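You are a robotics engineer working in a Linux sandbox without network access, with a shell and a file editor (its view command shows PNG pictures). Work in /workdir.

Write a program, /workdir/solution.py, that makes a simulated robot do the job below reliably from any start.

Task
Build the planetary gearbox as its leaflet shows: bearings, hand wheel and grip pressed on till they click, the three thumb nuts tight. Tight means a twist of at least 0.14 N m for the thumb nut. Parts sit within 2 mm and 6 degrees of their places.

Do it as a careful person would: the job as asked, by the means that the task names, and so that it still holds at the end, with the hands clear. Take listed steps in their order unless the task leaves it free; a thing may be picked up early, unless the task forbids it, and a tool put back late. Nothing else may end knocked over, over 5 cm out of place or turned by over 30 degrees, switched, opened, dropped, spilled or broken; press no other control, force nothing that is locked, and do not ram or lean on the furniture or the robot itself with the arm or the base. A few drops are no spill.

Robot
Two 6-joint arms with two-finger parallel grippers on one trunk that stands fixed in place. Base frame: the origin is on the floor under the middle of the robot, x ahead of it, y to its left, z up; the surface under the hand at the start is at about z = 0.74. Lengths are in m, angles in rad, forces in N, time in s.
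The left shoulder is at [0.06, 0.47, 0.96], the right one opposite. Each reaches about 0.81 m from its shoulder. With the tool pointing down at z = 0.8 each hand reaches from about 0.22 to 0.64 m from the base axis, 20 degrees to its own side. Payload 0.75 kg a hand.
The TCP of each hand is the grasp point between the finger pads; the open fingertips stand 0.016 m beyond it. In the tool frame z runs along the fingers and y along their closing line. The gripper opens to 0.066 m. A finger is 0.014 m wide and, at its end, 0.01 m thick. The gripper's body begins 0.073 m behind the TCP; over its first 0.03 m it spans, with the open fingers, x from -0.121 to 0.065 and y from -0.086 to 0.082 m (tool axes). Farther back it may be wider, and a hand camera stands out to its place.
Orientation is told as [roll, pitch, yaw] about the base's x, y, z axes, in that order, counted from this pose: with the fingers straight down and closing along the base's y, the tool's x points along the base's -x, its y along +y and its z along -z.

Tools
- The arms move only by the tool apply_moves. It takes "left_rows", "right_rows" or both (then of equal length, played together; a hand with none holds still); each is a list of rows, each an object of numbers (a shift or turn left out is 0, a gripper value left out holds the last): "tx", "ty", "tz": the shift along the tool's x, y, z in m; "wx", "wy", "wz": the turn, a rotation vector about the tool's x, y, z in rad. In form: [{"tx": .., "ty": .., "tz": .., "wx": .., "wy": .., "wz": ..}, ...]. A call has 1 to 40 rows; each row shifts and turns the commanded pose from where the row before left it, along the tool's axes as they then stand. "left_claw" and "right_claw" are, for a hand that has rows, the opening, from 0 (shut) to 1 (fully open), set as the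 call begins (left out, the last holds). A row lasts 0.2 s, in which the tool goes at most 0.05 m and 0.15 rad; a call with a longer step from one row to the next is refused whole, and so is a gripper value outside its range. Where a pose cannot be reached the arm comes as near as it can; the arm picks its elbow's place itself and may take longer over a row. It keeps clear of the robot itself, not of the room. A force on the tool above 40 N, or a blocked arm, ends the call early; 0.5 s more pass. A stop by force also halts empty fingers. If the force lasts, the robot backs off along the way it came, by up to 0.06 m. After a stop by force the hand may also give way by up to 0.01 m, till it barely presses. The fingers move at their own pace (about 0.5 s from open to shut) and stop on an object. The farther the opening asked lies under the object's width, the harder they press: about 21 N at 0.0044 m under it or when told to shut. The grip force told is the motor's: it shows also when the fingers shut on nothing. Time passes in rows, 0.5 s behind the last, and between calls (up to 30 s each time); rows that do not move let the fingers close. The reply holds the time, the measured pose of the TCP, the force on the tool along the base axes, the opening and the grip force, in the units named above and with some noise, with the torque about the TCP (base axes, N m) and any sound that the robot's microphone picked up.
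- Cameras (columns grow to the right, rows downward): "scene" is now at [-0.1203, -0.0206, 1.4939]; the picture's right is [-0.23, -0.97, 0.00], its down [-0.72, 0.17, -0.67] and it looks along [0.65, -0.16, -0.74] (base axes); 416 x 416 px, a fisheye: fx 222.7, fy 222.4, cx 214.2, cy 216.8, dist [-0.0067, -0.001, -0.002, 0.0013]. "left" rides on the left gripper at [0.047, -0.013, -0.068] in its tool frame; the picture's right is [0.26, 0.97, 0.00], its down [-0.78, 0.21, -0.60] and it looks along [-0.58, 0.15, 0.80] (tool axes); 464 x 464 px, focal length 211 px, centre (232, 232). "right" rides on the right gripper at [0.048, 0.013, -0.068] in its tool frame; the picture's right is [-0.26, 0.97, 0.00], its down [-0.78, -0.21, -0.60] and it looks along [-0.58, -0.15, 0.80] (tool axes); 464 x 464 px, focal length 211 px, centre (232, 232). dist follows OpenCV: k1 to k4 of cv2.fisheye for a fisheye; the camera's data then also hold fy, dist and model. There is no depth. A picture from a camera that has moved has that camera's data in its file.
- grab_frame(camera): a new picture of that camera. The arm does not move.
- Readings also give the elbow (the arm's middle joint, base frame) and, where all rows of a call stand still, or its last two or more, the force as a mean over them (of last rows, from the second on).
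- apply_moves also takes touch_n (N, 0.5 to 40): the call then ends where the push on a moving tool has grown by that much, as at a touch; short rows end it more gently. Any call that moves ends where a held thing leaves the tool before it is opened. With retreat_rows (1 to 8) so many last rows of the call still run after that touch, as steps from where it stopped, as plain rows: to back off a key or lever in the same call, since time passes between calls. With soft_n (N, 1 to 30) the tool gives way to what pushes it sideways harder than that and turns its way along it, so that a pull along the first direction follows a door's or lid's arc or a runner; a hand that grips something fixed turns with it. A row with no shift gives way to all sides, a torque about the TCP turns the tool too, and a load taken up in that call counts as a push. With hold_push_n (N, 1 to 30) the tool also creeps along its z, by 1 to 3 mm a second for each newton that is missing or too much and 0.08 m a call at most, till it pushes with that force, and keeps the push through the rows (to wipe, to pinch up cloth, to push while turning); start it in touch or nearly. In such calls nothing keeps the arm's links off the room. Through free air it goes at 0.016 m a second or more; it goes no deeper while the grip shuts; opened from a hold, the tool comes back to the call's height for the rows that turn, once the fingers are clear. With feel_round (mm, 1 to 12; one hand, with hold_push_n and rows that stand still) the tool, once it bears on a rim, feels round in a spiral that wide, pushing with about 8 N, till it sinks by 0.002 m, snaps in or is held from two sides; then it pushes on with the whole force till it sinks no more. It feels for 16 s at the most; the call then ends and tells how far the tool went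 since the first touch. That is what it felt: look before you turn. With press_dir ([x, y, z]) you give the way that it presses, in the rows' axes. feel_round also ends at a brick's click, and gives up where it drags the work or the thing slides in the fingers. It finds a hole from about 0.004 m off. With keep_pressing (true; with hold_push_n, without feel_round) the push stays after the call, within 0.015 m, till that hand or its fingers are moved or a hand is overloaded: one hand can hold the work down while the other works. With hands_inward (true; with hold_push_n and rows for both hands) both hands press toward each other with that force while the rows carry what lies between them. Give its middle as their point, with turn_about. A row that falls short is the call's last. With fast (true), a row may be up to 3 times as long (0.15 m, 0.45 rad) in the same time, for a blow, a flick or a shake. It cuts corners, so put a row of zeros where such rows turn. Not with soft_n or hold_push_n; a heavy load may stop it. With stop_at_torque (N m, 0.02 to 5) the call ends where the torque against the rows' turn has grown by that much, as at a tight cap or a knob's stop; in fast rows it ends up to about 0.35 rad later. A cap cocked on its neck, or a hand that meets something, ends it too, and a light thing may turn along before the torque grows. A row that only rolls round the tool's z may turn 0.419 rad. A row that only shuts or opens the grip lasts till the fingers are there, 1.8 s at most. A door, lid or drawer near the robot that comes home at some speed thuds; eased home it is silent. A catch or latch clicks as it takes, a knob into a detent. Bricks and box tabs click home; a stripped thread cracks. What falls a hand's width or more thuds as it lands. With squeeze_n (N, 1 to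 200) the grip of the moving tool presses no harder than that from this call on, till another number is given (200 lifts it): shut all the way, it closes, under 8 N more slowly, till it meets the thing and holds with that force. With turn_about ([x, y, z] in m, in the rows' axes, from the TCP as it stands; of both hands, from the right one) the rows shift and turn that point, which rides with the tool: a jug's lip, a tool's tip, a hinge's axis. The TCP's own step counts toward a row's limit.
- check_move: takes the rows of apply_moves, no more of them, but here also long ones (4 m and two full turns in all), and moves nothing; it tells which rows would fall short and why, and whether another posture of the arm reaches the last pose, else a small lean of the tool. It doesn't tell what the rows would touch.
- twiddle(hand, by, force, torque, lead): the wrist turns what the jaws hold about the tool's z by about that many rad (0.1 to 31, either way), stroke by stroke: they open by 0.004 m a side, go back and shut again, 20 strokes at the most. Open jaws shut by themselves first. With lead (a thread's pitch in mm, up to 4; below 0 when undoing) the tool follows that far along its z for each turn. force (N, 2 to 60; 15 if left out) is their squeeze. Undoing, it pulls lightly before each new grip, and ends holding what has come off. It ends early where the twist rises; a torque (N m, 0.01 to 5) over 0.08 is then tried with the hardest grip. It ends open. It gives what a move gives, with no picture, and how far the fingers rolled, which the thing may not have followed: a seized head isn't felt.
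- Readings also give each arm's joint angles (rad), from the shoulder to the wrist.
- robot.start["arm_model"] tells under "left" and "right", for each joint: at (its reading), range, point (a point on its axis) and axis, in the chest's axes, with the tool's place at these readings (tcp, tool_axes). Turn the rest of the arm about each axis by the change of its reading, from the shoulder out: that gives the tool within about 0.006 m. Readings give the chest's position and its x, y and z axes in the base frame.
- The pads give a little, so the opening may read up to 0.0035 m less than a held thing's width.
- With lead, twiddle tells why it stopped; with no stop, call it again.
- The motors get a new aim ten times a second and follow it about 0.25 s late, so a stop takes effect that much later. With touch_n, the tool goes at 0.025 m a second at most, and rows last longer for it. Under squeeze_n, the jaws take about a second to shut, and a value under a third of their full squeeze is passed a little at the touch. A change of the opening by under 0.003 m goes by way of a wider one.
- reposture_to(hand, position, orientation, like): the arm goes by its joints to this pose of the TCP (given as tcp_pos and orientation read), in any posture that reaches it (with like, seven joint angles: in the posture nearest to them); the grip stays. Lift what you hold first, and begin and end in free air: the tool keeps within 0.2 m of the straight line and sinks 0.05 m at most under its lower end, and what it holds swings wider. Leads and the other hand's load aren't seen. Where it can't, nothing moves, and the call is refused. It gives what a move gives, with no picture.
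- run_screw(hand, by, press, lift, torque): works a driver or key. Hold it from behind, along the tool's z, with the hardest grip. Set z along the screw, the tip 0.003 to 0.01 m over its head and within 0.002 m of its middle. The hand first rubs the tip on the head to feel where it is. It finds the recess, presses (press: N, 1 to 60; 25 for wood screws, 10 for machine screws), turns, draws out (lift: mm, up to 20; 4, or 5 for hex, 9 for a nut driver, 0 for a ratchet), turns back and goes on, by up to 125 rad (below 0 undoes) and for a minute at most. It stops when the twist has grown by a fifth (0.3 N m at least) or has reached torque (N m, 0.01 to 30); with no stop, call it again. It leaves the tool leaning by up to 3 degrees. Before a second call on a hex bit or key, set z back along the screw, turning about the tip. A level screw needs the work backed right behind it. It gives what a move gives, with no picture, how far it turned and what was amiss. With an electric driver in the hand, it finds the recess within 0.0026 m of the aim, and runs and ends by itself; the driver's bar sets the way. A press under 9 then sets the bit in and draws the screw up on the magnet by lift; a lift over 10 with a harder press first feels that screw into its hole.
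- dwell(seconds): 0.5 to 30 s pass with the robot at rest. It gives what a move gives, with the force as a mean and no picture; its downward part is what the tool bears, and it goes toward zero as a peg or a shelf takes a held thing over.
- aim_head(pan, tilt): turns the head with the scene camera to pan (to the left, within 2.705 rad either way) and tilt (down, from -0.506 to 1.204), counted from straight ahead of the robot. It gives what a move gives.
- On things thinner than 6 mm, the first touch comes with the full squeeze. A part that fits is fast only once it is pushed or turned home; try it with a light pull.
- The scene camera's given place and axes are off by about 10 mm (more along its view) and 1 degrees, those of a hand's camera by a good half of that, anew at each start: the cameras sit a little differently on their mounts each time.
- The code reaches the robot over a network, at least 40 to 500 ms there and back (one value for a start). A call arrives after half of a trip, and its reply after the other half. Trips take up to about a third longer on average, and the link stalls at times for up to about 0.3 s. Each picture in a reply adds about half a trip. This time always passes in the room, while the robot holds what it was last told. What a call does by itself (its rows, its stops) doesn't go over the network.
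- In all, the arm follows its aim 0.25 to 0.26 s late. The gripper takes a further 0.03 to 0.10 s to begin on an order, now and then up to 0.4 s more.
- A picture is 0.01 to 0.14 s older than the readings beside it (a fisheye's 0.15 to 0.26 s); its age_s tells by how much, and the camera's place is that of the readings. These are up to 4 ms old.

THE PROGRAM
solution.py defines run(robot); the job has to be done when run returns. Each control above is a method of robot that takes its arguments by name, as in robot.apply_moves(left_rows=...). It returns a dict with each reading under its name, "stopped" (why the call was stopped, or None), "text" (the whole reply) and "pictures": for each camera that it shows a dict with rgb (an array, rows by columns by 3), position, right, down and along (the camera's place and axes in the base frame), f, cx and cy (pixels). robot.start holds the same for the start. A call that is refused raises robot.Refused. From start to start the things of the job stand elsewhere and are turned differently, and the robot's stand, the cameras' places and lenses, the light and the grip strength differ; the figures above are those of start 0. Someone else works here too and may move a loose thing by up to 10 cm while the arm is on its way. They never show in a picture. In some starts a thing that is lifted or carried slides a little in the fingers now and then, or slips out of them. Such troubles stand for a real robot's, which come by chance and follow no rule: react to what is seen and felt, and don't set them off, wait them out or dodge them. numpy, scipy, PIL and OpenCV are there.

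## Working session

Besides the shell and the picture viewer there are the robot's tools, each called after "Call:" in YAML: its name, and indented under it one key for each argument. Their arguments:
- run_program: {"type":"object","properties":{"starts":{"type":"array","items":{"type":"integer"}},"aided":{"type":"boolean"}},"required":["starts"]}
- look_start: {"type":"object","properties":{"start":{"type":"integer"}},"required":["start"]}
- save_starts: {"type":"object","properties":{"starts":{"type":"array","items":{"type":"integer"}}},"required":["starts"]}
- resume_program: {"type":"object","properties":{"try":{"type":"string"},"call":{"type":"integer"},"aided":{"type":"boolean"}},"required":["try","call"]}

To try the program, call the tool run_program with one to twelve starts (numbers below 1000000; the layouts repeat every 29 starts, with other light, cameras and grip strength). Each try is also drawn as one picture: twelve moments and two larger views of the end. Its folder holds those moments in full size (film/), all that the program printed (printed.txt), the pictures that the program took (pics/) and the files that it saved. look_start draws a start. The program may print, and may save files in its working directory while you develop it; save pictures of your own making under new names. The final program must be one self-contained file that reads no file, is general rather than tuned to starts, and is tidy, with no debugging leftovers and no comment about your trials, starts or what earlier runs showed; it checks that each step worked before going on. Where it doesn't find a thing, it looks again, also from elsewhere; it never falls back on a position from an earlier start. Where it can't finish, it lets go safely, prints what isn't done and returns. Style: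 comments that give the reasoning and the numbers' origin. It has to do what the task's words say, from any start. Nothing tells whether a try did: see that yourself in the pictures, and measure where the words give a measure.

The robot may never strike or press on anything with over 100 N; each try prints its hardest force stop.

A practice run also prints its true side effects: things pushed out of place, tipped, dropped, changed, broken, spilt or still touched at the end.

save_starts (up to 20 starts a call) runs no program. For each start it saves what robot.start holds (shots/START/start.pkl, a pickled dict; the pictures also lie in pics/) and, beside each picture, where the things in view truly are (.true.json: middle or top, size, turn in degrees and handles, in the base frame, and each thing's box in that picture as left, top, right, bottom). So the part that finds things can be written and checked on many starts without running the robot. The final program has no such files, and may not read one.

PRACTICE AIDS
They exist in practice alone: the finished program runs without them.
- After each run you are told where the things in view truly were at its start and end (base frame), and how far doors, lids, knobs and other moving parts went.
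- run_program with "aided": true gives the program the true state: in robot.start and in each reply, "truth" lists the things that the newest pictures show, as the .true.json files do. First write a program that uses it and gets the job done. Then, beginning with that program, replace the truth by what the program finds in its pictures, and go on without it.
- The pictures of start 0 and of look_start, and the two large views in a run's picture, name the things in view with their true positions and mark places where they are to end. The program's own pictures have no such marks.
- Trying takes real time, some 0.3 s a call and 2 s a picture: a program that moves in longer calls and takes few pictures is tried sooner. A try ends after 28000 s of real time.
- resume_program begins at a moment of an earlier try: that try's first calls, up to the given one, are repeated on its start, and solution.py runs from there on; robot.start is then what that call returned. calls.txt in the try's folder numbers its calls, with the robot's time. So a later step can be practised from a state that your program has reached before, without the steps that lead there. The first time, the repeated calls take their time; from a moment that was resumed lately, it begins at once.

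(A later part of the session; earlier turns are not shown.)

```bash
cd /workdir && cat src/g_find.py && cat drop.py harness.py
```

```text
# ---------------------------------------------------------------- finding the mat and the parts

TABLE_TINT = np.array([0.09, -0.06, 0.12])  # the grey table beside the tan mat, as tint() tells them


def find_mat(shots, base):
    """The rectangle that holds the most of the colour that lies round the base."""
    out = np.linalg.norm(GROUND - base[:2, 3], axis=2)
    votes, views = np.zeros(out.shape), np.full(out.shape, 0.1)
    for group in shots:  # each camera has its own colour cast
        maps = (overhead(arm.picture(*shot), MAT) for arm, *shot in group)
        maps = [(logs[..., 0] - logs[..., 2], seen) for logs, seen in maps]
        tan = np.median(np.concatenate([warm[seen & (out > 0.085) & (out < 0.105)] for warm, seen in maps]))
        for warm, seen in maps:
            votes += seen * np.clip(1 + 2 * (warm - tan) / (TABLE_TINT[2] - TABLE_TINT[1]), -1, 1)
            views += seen
    found, offsets = [], np.dstack(np.mgrid[-70:71, -130:131]) * 2 * CELL
    for yaw in np.arange(-0.2, 0.2, 0.006):
        inside = (np.abs(offsets @ turn(2, yaw)[:2, :2]) < MAT_SIZE / 2).all(2)
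        score = correlate((votes / views)[::2, ::2], inside / inside.sum())
        found.append((score.max(), yaw, GROUND[::2, ::2][np.unravel_index(score.argmax(), score.shape)]))
    _, yaw, middle = max(found, key=lambda rectangle: rectangle[0])
    return shift(*middle, MAT) @ turn(2, yaw)


class Survey:
    """A picture laid on the plane of the parts' middles and sorted by colour."""

    HEIGHT = MAT + 6 * MM

    def __init__(self, picture, bench):
        self.eye, self.bench = picture.camera[:3, 3], bench
        logs, seen = overhead(picture, self.HEIGHT)
        below = self.onto(np.dstack([GROUND, np.full(seen.shape, self.HEIGHT)]), MAT)
        self.inside = bench.inside(np.dstack([below, np.zeros(seen.shape)]))
        self.seen = seen & bench.region & ~self.paint(bench.gearbox, bench.base, 4 * MM)
        ground = self.seen & (self.inside > -0.03)
        tints = tint(logs)
        plain = tints - (self.inside < 0)[..., None] * TABLE_TINT
        usual = np.median(plain[ground][::5], axis=0) if ground.any() else np.zeros(3)
        # The light falls unevenly, so brightness counts from the middle value within 45 mm.
        coarse = np.where(self.seen, plain[..., 0] - usual[0], 0)[::4, ::4]
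        local = cv2.medianBlur(np.clip(128 + 100 * coarse, 78, 178).astype(np.uint8), 15) / 100 - 1.28
        light = plain[..., 0] - usual[0] - cv2.resize(local, seen.shape[::-1])
        _, red, blue = (tints - usual).transpose(2, 0, 1)
        on_mat = self.inside > 3 * MM
        grey = (np.abs(red + 0.06) < 0.12) & (np.abs(blue - 0.11) < 0.12) & (blue - red > 0.11 * on_mat)
        seal = ((red > 0.17) & (blue > -0.1)).astype(np.uint8)
        # Each limit lies about midway between the part's colour and the nearest other, as the pictures show them.
        masks = {
            "gold": (blue < -0.3) | (blue < -0.1) & (light > 0.35),
            "red": (red > 0.45) & (blue > -0.15),
            "seal": cv2.dilate(cv2.morphologyEx(seal, cv2.MORPH_CLOSE, np.ones((9, 9))), np.ones((3, 3))) > 0,
            "teal": (red < -0.35) & (blue < -0.55 * red),
            "blue": (red < -0.12) & (blue > 0.28) & (blue > -0.55 * red),
            "black": (light < np.select([~on_mat, grey], [-0.35, -0.2], -0.6)) & (blue > -0.1) & (np.abs(red) < 0.25),
            "white": grey & ((light > 0.2) | on_mat & (light > -0.15))}
        # The mat's side, its shadow and the floor beyond the table are dark bands along the mat, over 60 mm long. The
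        # label near its edge is a white one, once the letters are filled in.
        ends = (np.round(20 + np.outer((-20, 20), axis)).astype(int).tolist() for axis in bench.mat[1::-1, :2].T)
        lines = [cv2.line(np.zeros((41, 41), np.uint8), *pair, 1) for pair in ends]
        label = (masks["white"] & seen & (np.abs(self.inside - 0.012) < 0.016)).view(np.uint8)
        self.bands = {}
        for kind, mask in ((SPACER, (masks["black"] & seen).view(np.uint8)),
                           (GRIP, cv2.morphologyEx(label, cv2.MORPH_CLOSE, np.ones((5, 5))))):
            self.bands[kind] = np.any([cv2.morphologyEx(mask, cv2.MORPH_OPEN, line) for line in lines], 0) & self.seen
            masks[kind.colour] &= ~self.bands[kind]
        self.masks = {colour: mask & self.seen for colour, mask in masks.items()}
        self.colours, self.shown = masks, seen  # with the gearbox left in

    def onto(self, points, height):
        """Where the rays to these points meet a level plane."""
        return self.eye[:2] + (points - self.eye)[..., :2] * (height - self.eye[2]) / (points - self.eye)[..., 2:]

    def paint(self, shape, X, margin=0.0, corner=(0, 0), size=GROUND.shape[:2]):
        """The cells that a shape at X covers, in a window of the plane."""
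        def fill(circles, value):
            cells = (self.onto(carry(X, circles), self.HEIGHT) - GROUND[0, 0]) / CELL - corner
            cv2.fillConvexPoly(mask, cv2.convexHull(np.round(8 * cells[:, ::-1]).astype(np.int32)), value, shift=3)

        mask, circle = np.zeros(size, np.uint8), np.c_[polar(1, YAWS[::2]), np.zeros(18)]
        for x, y, low, high, radius, bore in shape.solids:
            fill(np.vstack([circle * (radius + margin - CELL / 2) + [x, y, z] for z in (low, high)]), 1)
            if shape is RING.shape:  # only the ring's bore is wide enough to show the ground
                fill(circle * bore + [x, y, (low + high) / 2], 0)
        return mask > 0

    def fill(self, part):
        """How much of a part's silhouette has its colour."""
        body = self.paint(part.kind.shape, part.pose) & self.shown
        return (self.colours[part.kind.colour] & body).sum() / (body.sum() + 1)

    def match(self, kind, X, reach):
        """Slide a part's silhouette by up to that many cells: its colour should fill it and end at it. Returns the
        best agreement (1 at most), the pose there, and the share of the silhouette that the picture shows."""
        half = int((kind.radius + 0.8 * kind.height) / CELL) + 6
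        middle = np.round((self.onto(X[:3, 3], self.HEIGHT) - GROUND[0, 0]) / CELL).astype(int)
        body = self.paint(kind.shape, X, corner=middle - half, size=(2 * half + 1,) * 2)
        out = cv2.distanceTransform((~body).view(np.uint8), cv2.DIST_L2, 3)
        rim = (out > 1.5) & (out < 5.5)
        window = np.float32([[1, 0, half + reach - middle[1]], [0, 1, half + reach - middle[0]]])
        colour, seen, bands = (cv2.warpAffine(mask.view(np.uint8), window, (2 * (half + reach) + 1,) * 2, flags=0)
                               for mask in (self.masks[kind.colour], self.seen, self.bands.get(kind, self.seen)))
        fill, edge = (np.float32(area / (area.sum() + 1)) for area in (body, rim))
        score = cv2.matchTemplate(np.float32(np.where(seen, colour, 0.3)), fill - 1.5 * edge, cv2.TM_CCORR)
        if kind in self.bands:  # a band of its colour may hide a piece of it
            score += 0.5 * cv2.matchTemplate(np.float32(bands), fill, cv2.TM_CCORR)
        i, j = np.unravel_index(score.argmax(), score.shape)
        shown = (seen[i:i + len(body), j:j + len(body)] * body).sum() / (body.sum() + 1)
        return score[i, j], shift((i - reach) * CELL, (j - reach) * CELL) @ X, shown

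    def patches(self, kind):
        """The middles of the few patches of a kind's colour that are most nearly of its size."""
        cells = int((kind.radius + 0.016) / (2 * CELL))
        out = np.hypot(*np.mgrid[-cells:cells + 1, -cells:cells + 1]) * 2 * CELL - kind.radius
        disc, rim = out < 0, (out > 6 * MM) & (out < 15 * MM)
        mask = cv2.blur(self.masks[kind.colour].astype(np.float32), (3, 3))[::2, ::2]
        score = correlate(mask, disc / disc.sum() - 1.5 * rim / rim.sum())
        for _ in range(kind.count + 3):
            point = GROUND[::2, ::2][np.unravel_index(score.argmax(), score.shape)]
            if score.max() < (0.1 if kind.radius > 0.04 else 0.25):  # ring and carrier fill a third of their disc
                break
            score[np.square(GROUND[::2, ::2] - point).sum(2) < (kind.radius + 8 * MM) ** 2] = 0
            yield point

    def parts(self, kinds):
        """The parts that the picture seems to show."""
        found = []
        for kind in kinds:
            for point in self.patches(kind):
                tries = [self.match(kind, X, 4 + int(kind.radius / 0.005))
                         for X in self.bench.attitudes(kind, point, coarse=True)]
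                score, X, _ = max(tries, key=lambda guess: guess[0] - 0.05 * (tilt(guess[1]) > 1))
                score, X, _ = self.match(kind, self.bench.settle(kind, X), 3)
                found.append(Part(kind, X, score, np.linalg.norm(X[:3, 3] - self.eye)))
        return found


def note(picture, bench):
    """Bring the loose parts and the bare ground up to date with a picture; the nearer picture counts."""
    survey, fitted = Survey(picture, bench), [seat.kind for seat in bench.fitted]
    parts = survey.parts([kind for kind in KINDS if fitted.count(kind) < kind.count])
    for part in bench.loose:
        score, X, shown = survey.match(part.kind, part.pose, 8)
        distance = np.linalg.norm(X[:3, 3] - survey.eye)
        if shown > 0.9 and (distance < part.distance + 0.02 or score < 0.1 and distance < 0.3):
            part = Part(part.kind, X, score, distance)
        parts.append(part)
    bench.loose = []
    for part in sorted(parts, key=lambda part: -part.score):
        # Bits of a large part look like small ones, so a doubtful small part leaves room for a larger.
        taken = [other for other in bench.loose if other.score > 0.8 or other.kind.radius >= part.kind.radius]
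        taken += [mirage for mirage in bench.mirages if mirage.kind is part.kind and part.score < 0.8]
        wanted = part.score > 0.35 and sum(other.kind is part.kind for other in bench.loose) < part.kind.count + 3
        if wanted and not any(part.overlaps(other) for other in taken):
            bench.loose.append(part)
    near = survey.seen & (np.square(GROUND - survey.eye[:2]).sum(2) < 0.22 ** 2)
    clutter = cv2.morphologyEx(np.any(list(survey.masks.values()), 0).view(np.uint8), cv2.MORPH_OPEN, np.ones((2, 2)))
    for part in bench.loose:
        if part.score > 0.7:
            clutter[survey.paint(part.kind.shape, part.pose, 3 * MM)] = 0
    bench.clutter[near] = clutter[near]


def locate(picture, part, bench):
    """Fit a part that lies within 6 mm of where it was thought to be, however it rests."""
    kind, others = part.kind, bench.things(part.middle, 0.06, part)
    poses, fits = bench.attitudes(kind, part.middle), []
    for low, high in ((-1, 0.01), (0.01, 1), (1, 3), (3, 4)):  # level, leaning, on its side, on its head
        group = [X for X in poses if low < tilt(X) <= high]
        for X in picture.search(kind.shape, group, lattice(6 * MM, 1 * MM, LEVEL), 3, others) if group else ():
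            sway = 0.08 if high == 1 else 0.01
            trust = weights(sway, sway, 0.1, 3 * MM, 3 * MM, 2 * MM + kind.perch)
            fit = picture.fit(kind.shape, bench.settle(kind, X), trust, (4, 3, 2, 2), others)
            if not fits or abs(tilt(fit.pose) - tilt(X)) < 0.2:  # it cannot rest at a tilt between these
                fits.append(fit)
    # Parts mostly stand level, so a picture has to speak clearly for anything else.
    return max(fits, key=lambda fit: fit.support * (1 - 0.1 * (tilt(fit.pose) > 0.09) - 0.1 * (tilt(fit.pose) > 2.6)))


def fallen(views, kind, bench):
    """The likeliest part that lies on the gearbox but on no pin, from pictures whose cameras are given in the base's
    frame. One picture leaves its distance open, so each guess is slid along its ray to where the others agree."""
    others, half = [(bench.gearbox, np.eye(4))], min(kind.height, 0.025) / 2
    slopes = np.arange(1, 5 if kind in (SPACER, BEARING) else 8) * np.pi / 8
    rests = [turn(2, yaw) @ turn(1, slope) @ shift(z=-half)
             for slope, yaw in [(0, 0), (HEAD, 0)] + [(slope, yaw) for slope in slopes for yaw in YAWS[::3]]]
    tops = [0.019] + [0.053] * any(seat.kind is CARRIER for seat in bench.fitted)
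    guesses, found = [], []
    for view, top, tile in product(views[:2], tops, lattice(0.048, 0.048, LEVEL)):
        poses = [shift(*tile[:2], top - lowest(kind, X)) @ X for X in rests]
        for X in view.search(kind.shape, poses, lattice(0.024, 2 * MM, LEVEL), 5):
            guesses.append((view.fit(kind.shape, X, weights(0.15, 0.15, 0.15, *[4 * MM] * 3), (3, 2, 2)), view))
    for fit, view in sorted(guesses, key=lambda guess: -guess[0].support):
        X, trust = fit.pose, weights(0.15, 0.15, 0.15, *[4 * MM] * 3)
        middle = carry(X, UP * half)
        if len(found) == 25 or np.linalg.norm(middle[:2] - np.r_[POSTS * MM, [(0, 0)]], axis=1).min() < 6 * MM:
            continue
        ray = np.outer(np.arange(-0.1, 0.1, 0.005), middle - view.camera[:3, 3])
        X, = views[view is views[0]].search(kind.shape, [X], ray, 1)
        for picture in views:
            fit = picture.fit(kind.shape, X, trust, (3, 2, 2), others)
            X, trust = fit.pose, trust + fit.information / 4
        fits = [picture.fit(kind.shape, X, weights(0.03, 0.03, 0.03, *[0.7 * MM] * 3), (2, 2), others) for picture in views]
        whole = sum(len(picture.marks(kind.shape, X, ())) for picture in views)
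        found.append((sum(max(0, fit.support) for fit in fits) / whole, X, [round(fit.share, 2) for fit in fits]))
    return sorted(found, key=lambda f: -f[0])
"""practice only: drops parts over the gearbox, and judges strays by the truth"""
from harness import *
import harness,dev
def main(robot):
    rng=np.random.default_rng(int(abs(robot.start['right_tcp_pos'][1])*1e4)+int(robot.start['left_tcp_pos'][0]*1e4)); mode=rng.random()
    P={PLANET:.15,BEARING:.25,SPACER:.4,NUT:.5,WHEEL:.5,GRIP:.8} if mode<.6 else {BEARING:.1,SPACER:.2,NUT:.7,WHEEL:.6,GRIP:.8}
    _mount=Job.mount; done=set(); S.limit=2500
    def mount(j,seat,X):
        first=id(seat) not in done; done.add(id(seat))
        if first and rng.random()<P.get(seat.kind,0):
            at=carry(j.bench.base,np.r_[polar(.065*np.sqrt(rng.random()),rng.random()*6.28),0]); Y=X.copy(); Y[:2,3]=at[:2]; Y[2,3]=max(TRAVEL-.03,X[2,3]+seat.entry+.02)
            if j.arm.reaches(Y):
                j.arm.travel(Y,TRAVEL); log('DROP',seat.kind.name); j.arm.grip(.066,3); j.arm.grip(0,3); raise Mishap('dropped')
        return _mount(j,seat,X)
    Job.mount=mount
    def judge(j,views,kind):
        b=j.bench; ns=[n for n in sorted(S.ctx)][-3:][::-1]; T=[]
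        for n in ns:
            tr=S.trace[n-1][2].get('truth') or []; B=[u for u in tr if u['name']=='gearbox base']
            for t in tr:
                if TK.get(t['name']) is kind and B:
                    m=carry(inv(b.base),np.array(t['centre'])-np.r_[np.array(B[0]['centre'][:2])-b.base[:2,3],0])
                    if np.hypot(*m[:2])<.085 and np.linalg.norm(m[:2]-np.r_[POSTS*MM,[(0,0)]],axis=1).min()>.004: T.append((m,t['tilt']))
        R=fallen(views,kind,b); mid=lambda X:Part(kind,X).middle
        log('STRAY',kind.name,ns,'true',[(mm(m),t) for m,t in T[:1]],'found',[(round(s,2),mm(mid(X)),int(deg(tilt(X))),list(map(float,sh))) for s,X,sh in R[:2]])
        if not T: return None
        ok=[r for r in R if np.linalg.norm(mid(r[1])-T[0][0])<.007 and min(abs(deg(tilt(r[1]))-T[0][1]),abs(180-deg(tilt(r[1]))-T[0][1]) if kind in (SPACER,BEARING) else 999)<20]
        if not ok:
            half=min(kind.height,.025)/2; poses=[shift(*T[0][0])@turn(2,y)@turn(1,np.radians(T[0][1]))@shift(z=-half) for y in YAWS]; fits=[]
            for X in views[0].search(kind.shape,poses,lattice(.004,.001,np.eye(3)),6):
                trust=weights(.1,.1,.1,.003,.003,.003); s=0
                for p in views: f=p.fit(kind.shape,X,trust,(3,2,2),[(b.gearbox,np.eye(4))]); X=f.pose; trust=trust+f.information/4; s+=max(f.support,0)
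                fits.append((s,X))
            ok=[max(fits,key=lambda f:f[0])]; log('  seeded',ok[0][0],mm(mid(ok[0][1])))
        else: log('  rank',[r is ok[0] for r in R].index(True),round(ok[0][0],2))
        return Part(kind,b.base@ok[0][1])
    Job.judge=judge
    harness.main(robot)
"""Development wrapper: runs src/*.py with a log (out.txt) and the fits drawn later by ovl.py (fits.pkl)."""
import os
os.environ['OMP_NUM_THREADS']='1'; os.environ['OPENBLAS_NUM_THREADS']='1'
from dev import *
import dev,sys,resource
cv2.setNumThreads(1)
TK={'sun gear':SUN,'planet gear':PLANET,'ball bearing':BEARING,'ring gear':RING,'spacer':SPACER,'three-armed carrier':CARRIER,'thumb nut':NUT,'hand wheel':WHEEL,'crank grip':GRIP}
mm=lambda v:(np.asarray(v)*1e3).round(1)
class S: n=0; t=0; truth=None; fits=[]; job=None; pic=None; depth=0; trace=[]; tn=0; limit=1e9; cam=None; ctx={}; wall=time.time()
def log(*a): print('%4d %6.1f'%(S.n,S.t),' '*S.depth,*a)
_call=Link.call
def call(s,name,**k):
    r=_call(s,name,**k); S.n+=1; S.t=r.get('time',S.t)
    if r.get('truth'): S.truth=r['truth']; S.tn=S.n
    S.trace.append((name,{a:b for a,b in k.items() if 'rows' not in a},{a:b for a,b in r.items() if a not in('pictures','arm_model','text')}))
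    if name=='grab_frame': S.pic=(S.n,k['camera'])
    extra=[l for l in r['text'].split('\n') if not l.startswith(('left_','right_','time','chest','head ','stops so','left joints','right joints','stopped in'))]
    if name!='grab_frame' and (r['stopped'] or extra): log('!',(r['stopped'] or '').replace('; the commanded pose is now the measured one','').replace('stopped in ','')[:90],str(extra)[:200])
    return r
Link.call=call
def true(kind,p):
    if not S.truth or S.tn!=S.n: return ''
    t=min([t for t in S.truth if TK.get(t['name']) is kind],key=lambda t:np.linalg.norm(np.array(t['centre'])-p),default=None)
    if t is None or np.linalg.norm(np.subtract(t['centre'],p))>.06: return 'T(-)'
    b=[u for u in S.truth if u['name']=='gearbox base']
    rel=np.subtract(t['centre'],b[0]['centre']) if b else [9,9,9]; r=np.hypot(*rel[:2])*1e3
    return 'T(%d,%d %sf%.0f y%d t%d)'%(*mm(t['centre'][:2]),'r%.0f '%r if r<90 else '',(t['centre'][2]-t['size'][2]/2-MAT)*1e3,t['yaw'],t['tilt'])
def keep(tag,picture,name,fit): S.fits.append((S.pic,tag,picture.camera,name,fit.pose,fit.share))
_look=Arm.look
def look(a):
    p=_look(a); j=S.job; b=j.bench
    S.ctx[S.n]=dict(side=a.side,camera=p.camera,mount=a.mount,tool=a.tool,width=a.width,base=b.base,mat=b.mat,held=j.held and (j.held.kind.name,j.held.pose),fitted=[(q.kind.name,q.pose) for q in b.fitted],loose=[(q.kind.name,q.pose,q.score) for q in b.loose]); return p
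Arm.look=look
def wrapm(name,after=None,before=None,owner=None):
    owner=owner or Job; f=getattr(owner,name)
    def g(*a,**k):
        if before: log(name,before(*a,**k)); S.depth+=1
        c=time.process_time()
        try: r=f(*a,**k)
        finally:
            if before: S.depth-=1
        if after:
            m=after(r,*a,**k); c=time.process_time()-c
            if m is not None: log(name,'>',m,'cpu%.1f'%c if c>3 else '')
        return r
    setattr(owner,name,g)
deg=lambda x:round(float(np.degrees(x)),1)
def a_held(f,j,p,first=False): keep('held',p,j.held.kind.name,f); X=j.arm.tool@j.held.pose; return '%s t%.1f f%.1f sh%.2f %s%s'%(mm(j.held.pose[:3,3]),deg(tilt(X)),(X[2,3]-MAT)*1e3,f.share,'w%.1f '%(j.arm.width*1e3)*first,true(j.held.kind,X[:3,3]))
def a_base(f,j,p,seat=None):
    keep('base',p,'base',f); d=gap(j.bench.base,getattr(S,'B',j.bench.base)); S.B=j.bench.base
    return '%s %.1f sh%.2f'%(mm(d[3:]),deg(d[2]),f.share) if f.share<.55 or np.linalg.norm(d[3:])>.003 or abs(d[2])>.03 else None
def a_loose(f,j,p,part): keep('loose',p,part.kind.name,f); return '%s t%.0f sh%.2f'%(mm(part.pose[:3,3]),deg(tilt(f.pose)),f.share)
def a_locate(f,p,part,b): keep('locate',p,part.kind.name,f); return '%s t%.0f sh%.2f sc%.2f %s'%(mm(f.pose[:3,3]),deg(tilt(f.pose)),f.share,part.score,true(part.kind,part.middle))
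def a_sight(f,j,p,seat): keep('sight',p,seat.kind.name,f); return '%s t%.1f y%.0f sh%.2f %s'%(mm((f.pose-j.bench.place(seat))[:3,3]),deg(tilt(f.pose)),deg(heading(f.pose[:,0])),f.share,true(seat.kind,f.pose[:3,3]))
wrapm('see_held',a_held); wrapm('see_base',a_base); wrapm('see_loose',a_loose); wrapm('locate',a_locate,owner=dev); wrapm('sight',a_sight)
def b_build(j,s):
    dump()
    if S.t>S.limit: raise GiveUp('time limit')
    return '=========== %s  cpu %.0f rss %d wall %.0f'%(s.kind.name,time.process_time(),resource.getrusage(0).ru_maxrss//1024,time.time()-S.wall)
wrapm('build',None,b_build)
wrapm('plan',lambda r,j,p,s:'%s lean%.2f z%.1f'%(r[0].side,lean(r[1]),(r[1][2,3]-MAT)*1e3))
wrapm('line_up',lambda r,j,s,X:'%s lean%.2f q2 %.2f'%(mm(j.offset(s)),lean(r),j.arm.joints[2]))
wrapm('passes',lambda r,j,s,h,p,f,l:'%s gate%.0f %s F%+.1f'%(r,h*1e3,mm(j.offset(s)),j.arm.push-f))
wrapm('twist',lambda r,j,a:'%.2f %s'%(r,[t[2][j.arm.side+'_ft_torque'][2] for t in S.trace[max(i for i,t in enumerate(S.trace) if t[1].get("squeeze_n")==200)+1:]]))
for m in('set_down','recover','search'): wrapm(m,None,lambda *a:'')
wrapm('poise',lambda r,a,X,an:'%s %s bias %s'%(r,mm((a.tool-X)[:3,3]),mm(a.bias)),owner=Arm); wrapm('drawing',lambda r,b,a:str(mm(r)),owner=Bench); wrapm('draw_base',lambda r,j:'%s %.0f'%(mm(j.bench.base[:2,3]),deg(heading(j.bench.base[:,0]))))
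wrapm('tamp',lambda r,j,s,p,f:'%d N felt %.1f'%(f,r*1e3))
wrapm('take_bearings',lambda r,j,lap:'base %s %.0f, %d loose: %s'%(mm(j.bench.base[:2,3]),deg(heading(j.bench.base[:,0])),len(j.bench.loose),' '.join('%s:%s'%(k.name[:4],','.join('%d'%min(99,p.score*100) for p in j.bench.loose if p.kind is k)) for k in KINDS)))
def probe(j,tag):
    a=j.arm; T=a.link.reply[a.side+'_ft_torque'][2]; Fz=a.link.reply[a.side+'_ft_force'][2]
    if not tag.startswith('stroke'): a.look()
    log(tag,'z%.1f'%((a.tool[2,3]-MAT)*1e3),'q5 %.2f'%a.joints[5],'w%.1f'%(a.width*1e3),'Tz',T,'Fz',Fz,true(NUT,a.tool[:3,3]),[(*mm(t['centre'][:2]).astype(int).tolist(),t['yaw']) for t in S.truth or [] if t['name']=='gearbox base'])
Job.probe=probe
_init=Job.__init__
def init(j,robot): S.job=j; _init(j,robot)
Job.__init__=init
def dump(): pickle.dump((S.fits,S.trace),open('fits.pkl','wb')); pickle.dump(S.ctx,open('ctx.pkl','wb'))
def main(robot,seats=None):
    st=dict(robot.start); st['pictures']={k:{a:b for a,b in v.items() if a!='rgb'} for k,v in st['pictures'].items()}; pickle.dump(st,open('start.pkl','wb'))
    sys.stdout=open('out.txt','w',buffering=1)
    if seats: dev.leaflet=seats
    try: dev.run(robot)
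    except Exception: print(traceback.format_exc()[-1500:])
    log('end cpu %.0f wall %.0f'%(time.process_time(),time.time()-S.wall)); dump(); sys.stdout=sys.__stdout__
```

```bash
cd /workdir && sed -n 272,412p src/h_job.py
```

```text
                            break
                        key = arm, *np.round(np.r_[in_hand[:3, 2] * 10, in_hand[:2, 3] * 50]), kind is WHEEL and cost
                        if key not in sequels:
                            sequels[key] = bench.placing(arm, seat, in_hand)[0]
                            if sequels[key] == np.inf and cost + 1 + righting(kind, in_hand)[0] < best[0]:
                                sequels[key] = 1 + bench.setting(arm, kind, in_hand, spots)[0]
                        best = min(best, (cost + sequels[key], arm, X, opening), key=lambda way: way[0])
        if best[0] == np.inf:
            bench.discard(part)
            raise Mishap(f"no hand can get at this {kind.name}")
        return best[1:]

    def grasp(self, part, arm, X, opening):
        """Take a part with the tool at X, which follows the part as closer pictures correct its pose."""
        kind, handle, least = part.kind, carry(inv(part.pose) @ X, PAD), X[2, 3] - 2.5 * MM
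        self.use(arm)
        self.bench.spurned.append(X)  # until the grasp is seen to hold
        arm.travel(raised(X, 0.046), TRAVEL, opening)
        for attempt in range(4):
            before = part.pose
            self.see_loose(arm.look(), part)
            X = follow_part(part, before, handle) @ X
            X[2, 3] = max(X[2, 3], least)
            if attempt and np.hypot(*(X - arm.tool)[:2, 3]) < 1.5 * MM:
                break
            arm.arrive(raised(X, 0.022), 1 * MM, 2)
        if arm.lower(X[2, 3]) > 4 * MM:
            raise Mishap(f"the fingers did not get down beside the {kind.name}")
        arm.grip(0, 3)
        self.held, self.source = Part(kind, gripped(part, arm.tool)), arm.tool
        if arm.rise(0.04):
            raise Mishap(f"the {kind.name} did not come up")
        self.see_held(arm.look(), first=True)
        self.held.pose = righted(kind, self.held.pose)
        self.bench.remove(part)
        self.bench.spurned.pop()
        self.bench.pegs += [part.pose[:3, 3]] * (kind is BEARING)

    def see_loose(self, picture, part):
        kind, sway = part.kind, 0.01 if upright(part.pose) else 0.05
        others = self.bench.things(part.middle, 0.06, part)
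        trust = weights(sway, sway, 0.05, 4 * MM, 4 * MM, 1.5 * MM + kind.perch / 2)
        fit = max((picture.fit(kind.shape, X, trust, (4, 3, 2, 2), others, part.pose)
                   for X in picture.search(kind.shape, [part.pose], lattice(10 * MM, 0.7 * MM, LEVEL), 3, others)),
                  key=lambda fit: fit.support)
        if fit.share < 0.35:
            raise Mishap(f"the {kind.name} is no longer where it was")
        part.pose = self.bench.grounded(kind, fit.pose, picture)
        return fit

    def let_go(self):
        """Open the fingers well clear of the part, and lift them off it."""
        self.arm.grip(self.arm.width + SLACK + 1.5 * MM, 3)
        self.held = None
        self.arm.rise(0.04)

    def set_down(self, seat):
        """Put the held part on a bare spot of the mat, or back where it came from if there is none."""
        arm, held = self.arm, self.held
        cost, X = self.bench.setting(arm, held.kind, held.pose, self.bench.spots(held.kind, self.fitter(seat)))
        X = X if cost < np.inf else self.source
        arm.travel(raised(X, 0.03), TRAVEL)
        self.see_held(arm.look())
        ground = MAT + 0.5 * MM if cost < np.inf else lowest(held.kind, X @ held.pose)
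        arm.lower(arm.tool[2, 3] - lowest(held.kind, arm.tool @ held.pose) + ground)
        self.bench.loose.append(Part(held.kind, arm.tool @ held.pose, 1.0, 1.0))
        self.let_go()

    def fetch(self, seat):
        """Get a part into a hand that can take it to its seat; returns the tool's pose there."""
        for _ in range(5):
            if not self.held:
                part = self.lost and self.stray(seat) or self.find(seat)
                self.lost = self.bench.aboard(part.middle)
                self.grasp(part, *self.plan(part, seat))
                self.lost = False
            cost, X = self.bench.placing(self.arm, seat, self.held.pose)
            if cost < np.inf:
                return X
            self.set_down(seat)
        raise Mishap(f"the {seat.kind.name} could not be brought into a hold that suits its seat")

    # ------------------------------------------------------------ fitting

    def aligned(self, seat, X, twist=0.0):
        """The tool pose near X at which the held part is in its seat. A tilt under 2 degrees is within both the
        picture's error and the play on a post, and is left alone; a larger one is taken out as far as the arm can."""
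        have, want = X @ self.held.pose, self.bench.place(seat)
        slant = np.cross(have[:3, 2], UP)
        spin = wrap(heading(want[:, 0]) - heading(have[:, 0]), seat.kind.period) if seat.kind.period else twist
        for share in (1, 0.6, 0.3, 0):
            upright_by = share * slant * (np.linalg.norm(slant) > 0.035)
            X = nudge(have, np.r_[upright_by + UP * spin, want[:3, 3] - have[:3, 3]]) @ inv(self.held.pose)
            if self.arm.reaches(raised(X, seat.entry), 0.35):
                break
        if lean(X) > seat.steepest + 0.1 or tilt(X @ self.held.pose) > 0.13:
            raise Mishap(f"the {seat.kind.name} has turned in the fingers")
        return X

    def offset(self, seat):
        """Where the held part is, counted from its seat."""
        return (self.arm.tool @ self.held.pose - self.bench.place(seat))[:3, 3]

    def line_up(self, seat, X):
        """Hover over the seat until the picture shows the part above it. The way down drifts outward by some
        0.6 mm, so the hand starts a little inward. Each try may leave a little more shift (mm) and turn (rad)."""
        inward = np.r_[polar(0.4 * MM, heading(self.arm.shoulder - X[:3, 3])), 0]
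        for aside, askew in ((0.8, 0.04), (1, 0.04), (1.3, 0.05), (2, 0.07), (3, 0.15)):
            self.arm.arrive(shift(*inward) @ raised(X, seat.entry + HOVER))
            self.observe()
            X = self.aligned(seat, X)
            near = np.hypot(*(self.offset(seat) - inward)[:2]) < aside * MM
            if near and np.linalg.norm(gap(X, self.arm.tool)[:3]) < askew:
                return X
        raise Mishap(f"the {seat.kind.name} could not be lined up")

    def descend(self, seat, height, stride=6 * MM):
        """Command the held part down to that height over its seat."""
        self.arm.sink(self.arm.tool[2, 3] - self.offset(seat)[2] + height, stride)

    def bear(self, seat, height, friction):
        """Command the held part 6 mm past a height. True if it follows, False if the hand comes to bear on something
        before the part is low enough to be let go. A stretched arm trails by up to 5 mm and is sent on again."""
        for _ in range(3):
            self.descend(seat, height - 6 * MM, 3 * MM)
            left = self.offset(seat)[2]
            stopped = self.link.reply["stopped"] and self.arm.joints[2] > STRETCHED
            if (stopped or self.arm.push > friction + 3.5) and left > seat.release + 1.5 * MM:
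                break
            if left < height - 3.5 * MM:
                return True
        return False

    def passes(self, seat, height, pin, friction, late):
        """Take the held part through a gate at that height. If it is caught there, turn it to and fro till the teeth
        or the square's corners mesh; the ring would only drag the planets along, so it is lifted and tried again.
        Feeling for a pin can pry a part round in the fingers, so that is left to late tries with a well bent arm."""
        arm = self.arm
        if not self.bear(seat, height, friction):
            if pin and late and arm.joints[2] > STRETCHED:
                arm.press(8, (0.0,) * 3, feel_round=3)
```

```bash
cd /workdir && cat src/f_plan.py | sed -n 1,330p; cat t_fi.py; cat ed.py
```

```text
# ---------------------------------------------------------------- what lies where, and how the hands get at it

PAD = np.array([3.0, 0, 10]) * MM  # the middle of the patch with which the fingertips hold a thing
AXIS_PAD = np.array([0.0, 0, 10]) * MM  # a nut is held on the wrist's axis instead
SLACK = 14 * MM  # how much wider than a part the fingers open
MAT_SIZE = np.array([0.32, 0.70])
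YAWS = np.arange(36) * np.pi / 18
PITCHES = np.arange(-11, 18) * 0.05  # farther either way, the gripper's body would come down on the table
BODY = np.array([(x, y, -73) for x in np.linspace(-121, 65, 13) for y in np.linspace(-86, 82, 12)]) * MM
FINGER = np.array([(x, y, 16 - back) for back in (0, 5, 11, 18, 26, 36, 48, 62)  # as seen, and at least 14 by 10
                   for x in np.linspace(min(-7, -0.7 - 0.361 * back), 9.3 + 0.167 * back, 4)
                   for y in np.linspace(0, max(10, 0.52 * back), 3)]) * MM


def finger_points(opening, tips=False):
    points = (FINGER[:12] if tips else FINGER) + [0, opening / 2, 0]
    return np.vstack([points, points * [1, -1, 1]])


def lowest(kind, X):
    """The height of a part's lowest point."""
    x, y, low, high, radius, _ = np.array(kind.shape.solids).T
    return min((carry(X, np.c_[x, y, z])[:, 2] - radius * np.sin(tilt(X))).min() for z in (low, high))


def upright(X):
    return tilt(X) < 0.09


def lying(X):
    return 1 < tilt(X) < 2.4


def level(X, height):
    return shift(*X[:2, 3], height) @ turn(2, heading(X[:, 0]))


def lean(X):
    """How far a tool is from pointing straight down."""
    return np.pi - tilt(X)


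def needed_pitch(arm, point):
    """The least pitch with which an arm can work at a point."""
    yaw = heading(point - arm.shoulder)
    return next((pitch for pitch in PITCHES[11:] if arm.works(hand_pose(point, yaw, pitch))), np.inf)


def off_trunk(X):
    """How far the gripper's body, as two balls, is from the robot's own beam, which ends at x = 0.16 and z = 0.82."""
    x, _, z = carry(X, np.array([[0, 0, -0.07], [-0.114, 0, -0.1]])).T
    return (np.hypot(np.maximum(x - 0.16, 0), np.maximum(z - 0.82, 0)) - [0.085, 0.035]).min()


def span(kind, in_hand):
    """How wide a part is between the fingers."""
    if kind is CARRIER and np.hypot(*carry(inv(in_hand), PAD)[:2]) > 0.031:  # by an eye
        return 21 * MM
    slant = min(1.0, abs(in_hand[1, 2]))
    return kind.width * np.sqrt(1 - slant ** 2) + min(kind.height, 0.025) * slant


def cells(points):
    return tuple(np.clip(np.round((points[..., :2] - GROUND[0, 0]) / CELL), 0, np.array(GROUND.shape[:2]) - 1)
                 .astype(int).T)


class Bench:
    """The mat, the gearbox as far as it is built, and the loose parts."""

    def __init__(self):
        self.mat = self.region = self.base = None
        self.gearbox, self.fitted, self.loose = base_shape(), [], []
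        self.mirages = []  # what looked like a part from afar, and did not from nearby
        self.clutter = np.ones(GROUND.shape[:2], bool)  # where the ground is not known to be bare: pegs, above all
        self.pegs = []  # where bearings were taken from
        self.spurned = []  # tool poses that have failed

    def lay_out(self, mat):
        """Parts may lie on the mat or beside it: between the table's edges, the wall and the leaflet."""
        x, y, _ = carry(inv(mat), np.dstack([GROUND, np.zeros(GROUND.shape[:2])])).transpose(2, 0, 1)
        self.mat, self.region = mat, (x > -0.2) & (x < 0.245) & (y > -0.58) & (y < 0.5)

    def add(self, seat):
        """Bearings and the carrier have no play on the base, so their edges help to follow it."""
        self.fitted.append(seat)
        self.gearbox.join(seat.kind.shape, seat.pose, edges=seat.kind in (BEARING, CARRIER))

    def place(self, seat):
        return self.base @ seat.pose

    def inside(self, points):
        """How far within the mat's outline points are."""
        return (MAT_SIZE / 2 - np.abs(carry(inv(self.mat), points)[..., :2])).min(-1)

    def floor(self, points, margin=0.0):
        return np.where(self.inside(points) > -margin, MAT, TABLE)

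    def settle(self, kind, X):
        """The pose lowered onto the ground: a level part on what is under its middle, another under its low side."""
        point = X[:3, 3] + kind.radius * X[2, 2] * np.r_[X[:2, 2], 0] / max(np.sin(tilt(X)), 0.1)
        return raised(X, self.floor(point) + kind.perch * upright(X) - lowest(kind, X))

    def grounded(self, kind, X, picture):
        """A fitted pose, with its distance from the camera put right: a blurred outline that is a third of a pixel
        off makes a small part seem 2 mm farther, while the arm knows the ground's height to about 1.5 mm."""
        middle = carry(X, UP * min(kind.height, 0.016) / 2)
        lift = (self.settle(kind, X) - X)[2, 3]
        height = middle[2] + lift - kind.perch * (upright(X) and lift > kind.perch / 2)  # it may be off its peg
        aloft = self.aboard(middle) or self.outward(kind, middle) is not None and not upright(X)
        return slid(X, picture.camera[:3, 3], middle, UP, height, 0.6 * (kind.radius < 0.015) * (not aloft))

    def aboard(self, point):
        """Whether a point is over the base."""
        return np.hypot(*(point - self.base[:3, 3])[:2]) < 0.075

    def remove(self, part):
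        """Strike a part off the loose ones, and whatever was thought to lie in its place."""
        self.loose = [other for other in self.loose if not part.overlaps(other)]

    def discard(self, part):
        self.loose = [other for other in self.loose if other is not part]
        self.mirages.append(part)

    def doubt(self, part):
        """How much each grasp that has failed at its place, up to three, takes off a part's score."""
        return 0.1 * min(3, sum(np.hypot(*(X[:2, 3] - part.middle[:2])) < 0.02 for X in self.spurned))

    def outward(self, kind, point):
        """The way off the mat, if a part there may be astride its edge."""
        local = carry(inv(self.mat), np.r_[point[:2], 0])[:2]
        over = np.abs(local) - MAT_SIZE / 2
        if -8 * MM < over.max() < kind.radius + 6 * MM:
            return heading(self.mat[:2, over.argmax()] * np.sign(local[over.argmax()]))
        return None

    def attitudes(self, kind, point, coarse=False):
        """The poses in which a part may rest about a point: level, leaning off the mat's edge, or fallen over."""
        leans, outward = [(0.0, 0.0)], self.outward(kind, point)
        if outward is not None:  # the mat is 8 mm thick, and the part rests on it with at least its radius
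            steepest = 0.9 if kind is NUT else min(0.9, 0.009 / kind.radius)
            leans += [(steepest * share, outward) for share in ((0.8,) if coarse else (0.3, 0.5, 0.7, 0.85, 1))]
        for fall in kind.falls:
            leans += [(fall, yaw) for yaw in (YAWS[:1] if fall == HEAD else YAWS[::4 if coarse else 1])]
        spins = {CARRIER: YAWS[:24] / 2, WHEEL: YAWS[:1 if coarse else 36]}.get(kind, [0])
        centre = UP * min(kind.height, 0.016) / 2
        return [self.settle(kind, shift(*point[:2]) @ turn(2, yaw) @ turn(1, slope) @ turn(2, spin) @ shift(*-centre))
                for slope, yaw in leans for spin in spins]

    def things(self, point, reach, but=None):
        """The shapes and poses of what surely stands within reach of a point."""
        sure = [part for part in self.loose if part is not but and part.score > 0.7]
        return [(shape, X) for shape, X, size in [(self.gearbox, self.base, 0.075)]
                + [(part.kind.shape, part.pose, max(part.kind.radius, part.kind.height)) for part in sure]
                if np.hypot(*(X[:2, 3] - point[:2])) < reach + size]

    def room(self, X, opening, but=None):
        """The hand's clearance. The body is far from the TCP, where errors are larger, and keeps 4 mm more."""
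        fingers, body = carry(X, finger_points(opening)), carry(X, BODY)
        room = min(0.02, (body[:, 2] - self.floor(body)).min() - 4 * MM)
        for points, reach, spare in ((fingers, 0.07, 0), (body[body[:, 2] < MAT + 0.12], 0.18, 4 * MM)):
            for shape, Y in self.things(X[:3, 3], reach, but) if len(points) else ():
                room = min(room, shape.distance(carry(inv(Y), points)).min() - spare)
        return room

    def trespass(self, X):
        """How far the gripper's body reaches toward what borders on the table. Counted from the mat's middle, a wall
        stands 0.6 m to the left, and the leaflet leans back from about 0.23 m behind; 0.03 m are kept from both."""
        x, y, z = carry(inv(self.mat) @ X, BODY).T
        return np.maximum(np.where(np.abs(y) < 0.36, x - 0.2 - 0.33 * z, -1), 3 * (y - 0.57)).max()

    def cost(self, arm, X, opening, but=None):
        """How awkward a pose is, in rad of pitch; infinite if it will not do. Under 0.8 rad at the elbow, friction
        makes the hand hunt by millimetres."""
        if not arm.works(X):
            return np.inf
        room, q = self.room(X, opening, but), arm.inverse(X)
        if room < -1.5 * MM:  # the points on the fingers overstate them by more than that
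            return np.inf
        failed = sum(np.linalg.norm(gap(X, Y) / ([0.4] * 3 + [0.02] * 3)) < 1 for Y in self.spurned)
        return (0.5 * lean(X) + 60 * max(0, 6 * MM - room) + 0.05 * abs(q[5]) + 0.1 * abs(q[3]) + 0.5 * failed
                + 0.45 * max(0, 1 - q[2]) + 2 * max(0, 0.8 - q[2]) + 3 * max(0, q[1] - 1.14)
                + 20 * max(0, self.trespass(X)) + 100 * max(0, 0.025 - off_trunk(arm.forward(q - arm.error(q)))))

    def grasps(self, arm, part, pitch, cramped):
        """The (cost, tool pose, opening) of each way to take a part at that pitch, the best first. The pads go to
        the handle, or as near as keeps the fingertips off the ground and above the part's foot. Where it is cramped,
        the fingers open less, and may take the part askew or off their middle."""
        found, kind = [], part.kind
        pad = AXIS_PAD if kind is NUT else PAD
        foot = part.pose[2, 3] if upright(part.pose) else lowest(kind, part.pose) * self.aboard(part.middle)
        for point, yaw, askew in handles(part):
            for aside in (0, -4 * MM, 4 * MM)[:3 if cramped else 1]:
                X = hand_pose(point, yaw, pitch) @ shift(*-pad) @ shift(x=aside)
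                if askew > (0.6 if cramped else 0.2) or not arm.reaches(X):
                    continue
                opening = min(FULL_OPENING, span(kind, inv(X) @ part.pose) + SLACK / (1 + cramped))
                tips = carry(X, finger_points(opening, tips=True))
                ground = np.maximum(self.floor(tips, 2 * MM * (not cramped)), foot)
                X = raised(X, max(0.0, (ground + 1.5 * MM - tips[:, 2]).max()))
                depth = point[2] - carry(X, finger_points(0, tips=True))[:, 2].min() - 2 * MM * lying(part.pose)
                if depth > -1 * MM:
                    found.append((self.cost(arm, X, opening, part) + 100 * max(0, 2.5 * MM - depth) + 2 * askew
                                  + 50 * abs(aside) + self.clutter[cells(tips)].mean() * (kind is not SUN), X, opening))
        return sorted((grasp for grasp in found if grasp[0] < np.inf), key=lambda grasp: grasp[0])

    def placing(self, arm, seat, in_hand):
        """The cost and the tool pose of the best way to bring a part that is held so to its seat."""
        kind = seat.kind
        poses = [self.place(seat) @ turn(2, spin) @ inv(in_hand)
                 for spin in (np.arange(0, 6.28, kind.period) if kind.period else YAWS)]
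        if lean(poses[0]) > seat.steepest:
            return np.inf, None
        return min(((self.cost(arm, raised(X, seat.release), kind.width + SLACK) + 2 * lean(X) * (kind is NUT), X)
                    for X in poses), key=lambda placing: placing[0])

    def spots(self, kind, arm):
        """Bare places on the mat, each with the pitch that an arm needs there; the handiest first."""
        free = cv2.distanceTransform((~self.clutter).view(np.uint8), cv2.DIST_L2, 3)[::10, ::10].ravel() * CELL
        points = np.c_[GROUND[::10, ::10].reshape(-1, 2), np.full(len(free), MAT)]
        free = np.minimum(free, self.inside(points))
        for shape, X in self.things(self.mat[:3, 3], 1):
            free = np.minimum(free, shape.distance(carry(inv(X), points + UP * 5 * MM)) - 8 * MM)
        for peg in self.pegs:
            free = np.minimum(free, np.linalg.norm(points - peg, axis=1) - 0.012)
        free -= kind.radius
        far = np.linalg.norm((points - arm.shoulder)[:, :2], axis=1)
        cost = 10 * np.maximum(0, far - 0.57) + 10 * np.maximum(0, 0.03 - free) + 0.5 * np.abs(far - 0.5)
        return [(cost[k], points[k]) for k in np.argsort(cost) if free[k] > 8 * MM]

    def raising(self, arm, kind, X):
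        """The cost of taking a lying part up again with the hand leaning far enough over its top to stand it up."""
        if not lying(X):
            return 0.0
        poses = (hand_pose(X[:3, 3] + 0.01 * UP, heading(X[:, 2]) + flip, PITCHES[-1])
                 for flip in ((0, np.pi) if kind in (SPACER, BEARING) else (np.pi,)))
        return min(1.5, *(self.cost(arm, Y, kind.width + SLACK) for Y in poses))

    def drawing(self, arms):
        """The shift over free ground, by 4 cm at most, that brings the farthest post within easy reach (0.55 m)."""
        def cost(way):
            middles = self.base[:3, 3] + np.outer((0.5, 1), way) + UP * 5 * MM
            rim = (middles[:, None] + np.c_[polar(0.075, YAWS), 0 * YAWS]).reshape(-1, 3)
            room = min((part.kind.shape.distance(carry(inv(part.pose), rim)).min() for part in self.loose
                        if part.score > 0.55), default=1)
            posts = carry(self.base, np.c_[POSTS * MM, np.zeros(3)]) + way
            far = np.min([np.linalg.norm((posts - arm.shoulder)[:, :2], axis=1) for arm in arms], 0).max()
            blocked = way.any() and (room < 8 * MM or self.inside(middles).min() < 0.065)
            return max(far, 0.55) + 0.1 * np.linalg.norm(way) + 0.015 * way.any() + blocked

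        return min((way for way in lattice(0.04, 0.005, LEVEL) if np.linalg.norm(way) < 0.0405), key=cost)

    def setting(self, arm, kind, in_hand, spots):
        """The cost and the tool pose of the best way to set a held part down on one of the spots."""
        cost, pitch = righting(kind, in_hand)
        best, tried = (np.inf, None), 0
        for spot_cost, spot in spots:
            if tried > 8 or cost + spot_cost > best[0]:
                break
            poses = []
            for yaw in YAWS[::3]:
                X = hand_pose(spot, yaw, pitch)
                X = shift(*(spot - carry(X @ in_hand, UP * min(kind.height, 0.016) / 2))[:2]) @ X
                tips = carry(X, finger_points(0, tips=True))[:, 2].min()
                poses.append(raised(X, MAT - min(lowest(kind, X @ in_hand), tips)))
            costs = [self.cost(arm, X, span(kind, in_hand) + SLACK) + cost + spot_cost for X in poses]
            costs = [c + (c < best[0] and self.raising(arm, kind, X @ in_hand)) for c, X in zip(costs, poses)]
            tried += min(costs) < np.inf
            if min(costs) < best[0]:
                best = min(costs), poses[np.argmin(costs)]
        return best


def righting(kind, in_hand):
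    """The hand's pitch at which a held part is best set down, and what is still amiss with it then. It rights
    itself from 0.3 rad; one that cannot be brought so far in one go is laid on its side."""
    tilts = np.array([tilt(hand_pose(UP, 0, pitch) @ in_hand) for pitch in PITCHES])
    if kind in (SPACER, BEARING):  # either end will do
        tilts = np.minimum(tilts, np.pi - tilts)
    costs = np.where(tilts < 0.35, 3 * tilts, 2 + 3 * np.abs(tilts - SIDE)) + 0.5 * np.abs(PITCHES)
    return costs.min(), PITCHES[costs.argmin()]


def handles(part):
    """The points at which the fingers may take a part, each with the hand's yaw and how far that is askew."""
    kind, X = part.kind, part.pose
    if kind is RING:  # by the rim, teeth and all
        frames = [X @ turn(2, yaw) @ shift(y=side * 0.0612) for yaw in YAWS[::2] for side in (-1, 1)]
        return [(carry(frame, UP * kind.level), heading(frame[:, 0]), 0) for frame in frames]
    if kind is CARRIER:  # by an arm, between hub and eye, or at need by the eye
        frames = [(X @ turn(2, k * kind.period) @ shift(x=out), flip, extra)
                  for k in range(3) for out, extra in ((0.022, 0), (0.0375, 0.21)) for flip in (0, np.pi)]
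        return [(carry(frame, UP * kind.level), heading(frame[:, 0]) + flip + askew, max(abs(askew), extra))
                for frame, flip, extra in frames for askew in (0, -0.18, 0.18, -0.4, 0.4)]
    slants = np.abs(np.sin(tilt(X)) * np.sin(YAWS))  # across the axis, or else by the ends
    return [(carry(X, UP * kind.level), heading(X[:, 2]) + yaw, min(slant, np.sqrt(1 - slant ** 2)))
            for yaw, slant in zip(YAWS, slants)]


def gripped(part, X):
    """A part's pose in a tool at X once the pads have drawn it into their middle and set it square."""
    in_hand, kind = inv(X) @ part.pose, part.kind
    handle = min((carry(inv(X), point) for point, *_ in handles(part)), key=lambda point: np.linalg.norm(point - PAD))
    axis = in_hand[:3, 2]
    by_arm = kind is CARRIER and span(kind, in_hand) == kind.width
    lines = [axis, handle - carry(in_hand, UP * kind.level)] if by_arm else [axis]
    square = [line * ([1, 0, 1] if abs(axis[1]) < 0.7 else [0, 1, 0]) for line in lines]
    spin = Rotation.align_vectors(square, lines, [1, 1000][:len(lines)])[0].as_rotvec()
    return righted(kind, nudge(shift(*handle * [1, 0, 1]), np.r_[spin, 0, 0, 0]) @ shift(*-handle) @ in_hand)


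def righted(kind, in_hand):
    """A spacer or a bearing is the same either way up: count it from the end that points along the fingers."""
    if kind in (SPACER, BEARING) and in_hand[2, 2] > 0:
        return in_hand @ shift(z=kind.height) @ turn(0, np.pi)
    return in_hand
"""colour fill of fitted parts against bare pins"""
from D import *
import sys,collections
from multiprocessing import Pool
def one(d):
    cv2.setNumThreads(1); fits,tr=pickle.load(open(f'runs/{d}/fits.pkl','rb')); ctx=pickle.load(open(f'runs/{d}/ctx.pkl','rb')); out=[]; last={}
    for f in fits:
        if f[1]=='sight' and f[0][0] in ctx and not ctx[f[0][0]]['held']: last[len(ctx[f[0][0]]['fitted'])]=f
    seats=leaflet()
    for k,f in last.items():
        if k+1 not in last and k<len(seats)-1: continue
        p,b,C,F,T=replay(d,f[0][0]); b.base=[g for g in F if g[1]=='base'][-1][4]; s=Survey(p,b); kind=seats[k].kind
        out.append((kind.name,1,s.fill(Part(kind,f[4])),f[5],d[1:3]+'_'+d[9:]+':%d'%f[0][0]))
        if k+1<len(seats)-1:
            b.add(seats[k]); n=seats[k+1]; j=Job.__new__(Job); j.bench=b; j.held=None; g=j.sight(p,n)
            out.append((n.kind.name,0,s.fill(Part(n.kind,g.pose)),g.share,d[1:3]+'_'+d[9:]+':%d'%f[0][0]))
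    return out
if __name__=='__main__':
    R=collections.defaultdict(list)
    with Pool(2) as P:
        for o in P.imap(one,[p.split('/')[1] for r in sys.argv[1:] for p in sorted(glob.glob(f'runs/{r}_start*/out.txt'))]):
            for k,y,fi,sh,t in o: R[k,y].append((round(float(fi),2),round(float(sh),2),t))
    pickle.dump(dict(R),open('/tmp/fi.pkl','wb'))
    for (k,y),v in sorted(R.items()):
        v.sort(reverse=not y); print(k,'ON' if y else 'bare',len(v),'med',v[len(v)//2][0],'share',('min %.2f'%min(x[1] for x in v) if y else 'max %.2f'%max(x[1] for x in v)),v[:4])
def sub(f,a,b):
    s=open(f).read(); assert s.count(a)==1,(f,a,s.count(a)); open(f,'w').write(s.replace(a,b))
def between(f,a,b,new):
    s=open(f).read(); i=s.index(a); j=s.index(b,i); open(f,'w').write(s[:i]+new+s[j:])
A,B,C,D,E,F,G,H=['/workdir/src/'+x for x in('a_geom.py','b_arm.py','c_vision.py','d_shapes.py','e_calib.py','f_plan.py','g_find.py','h_job.py')]
```

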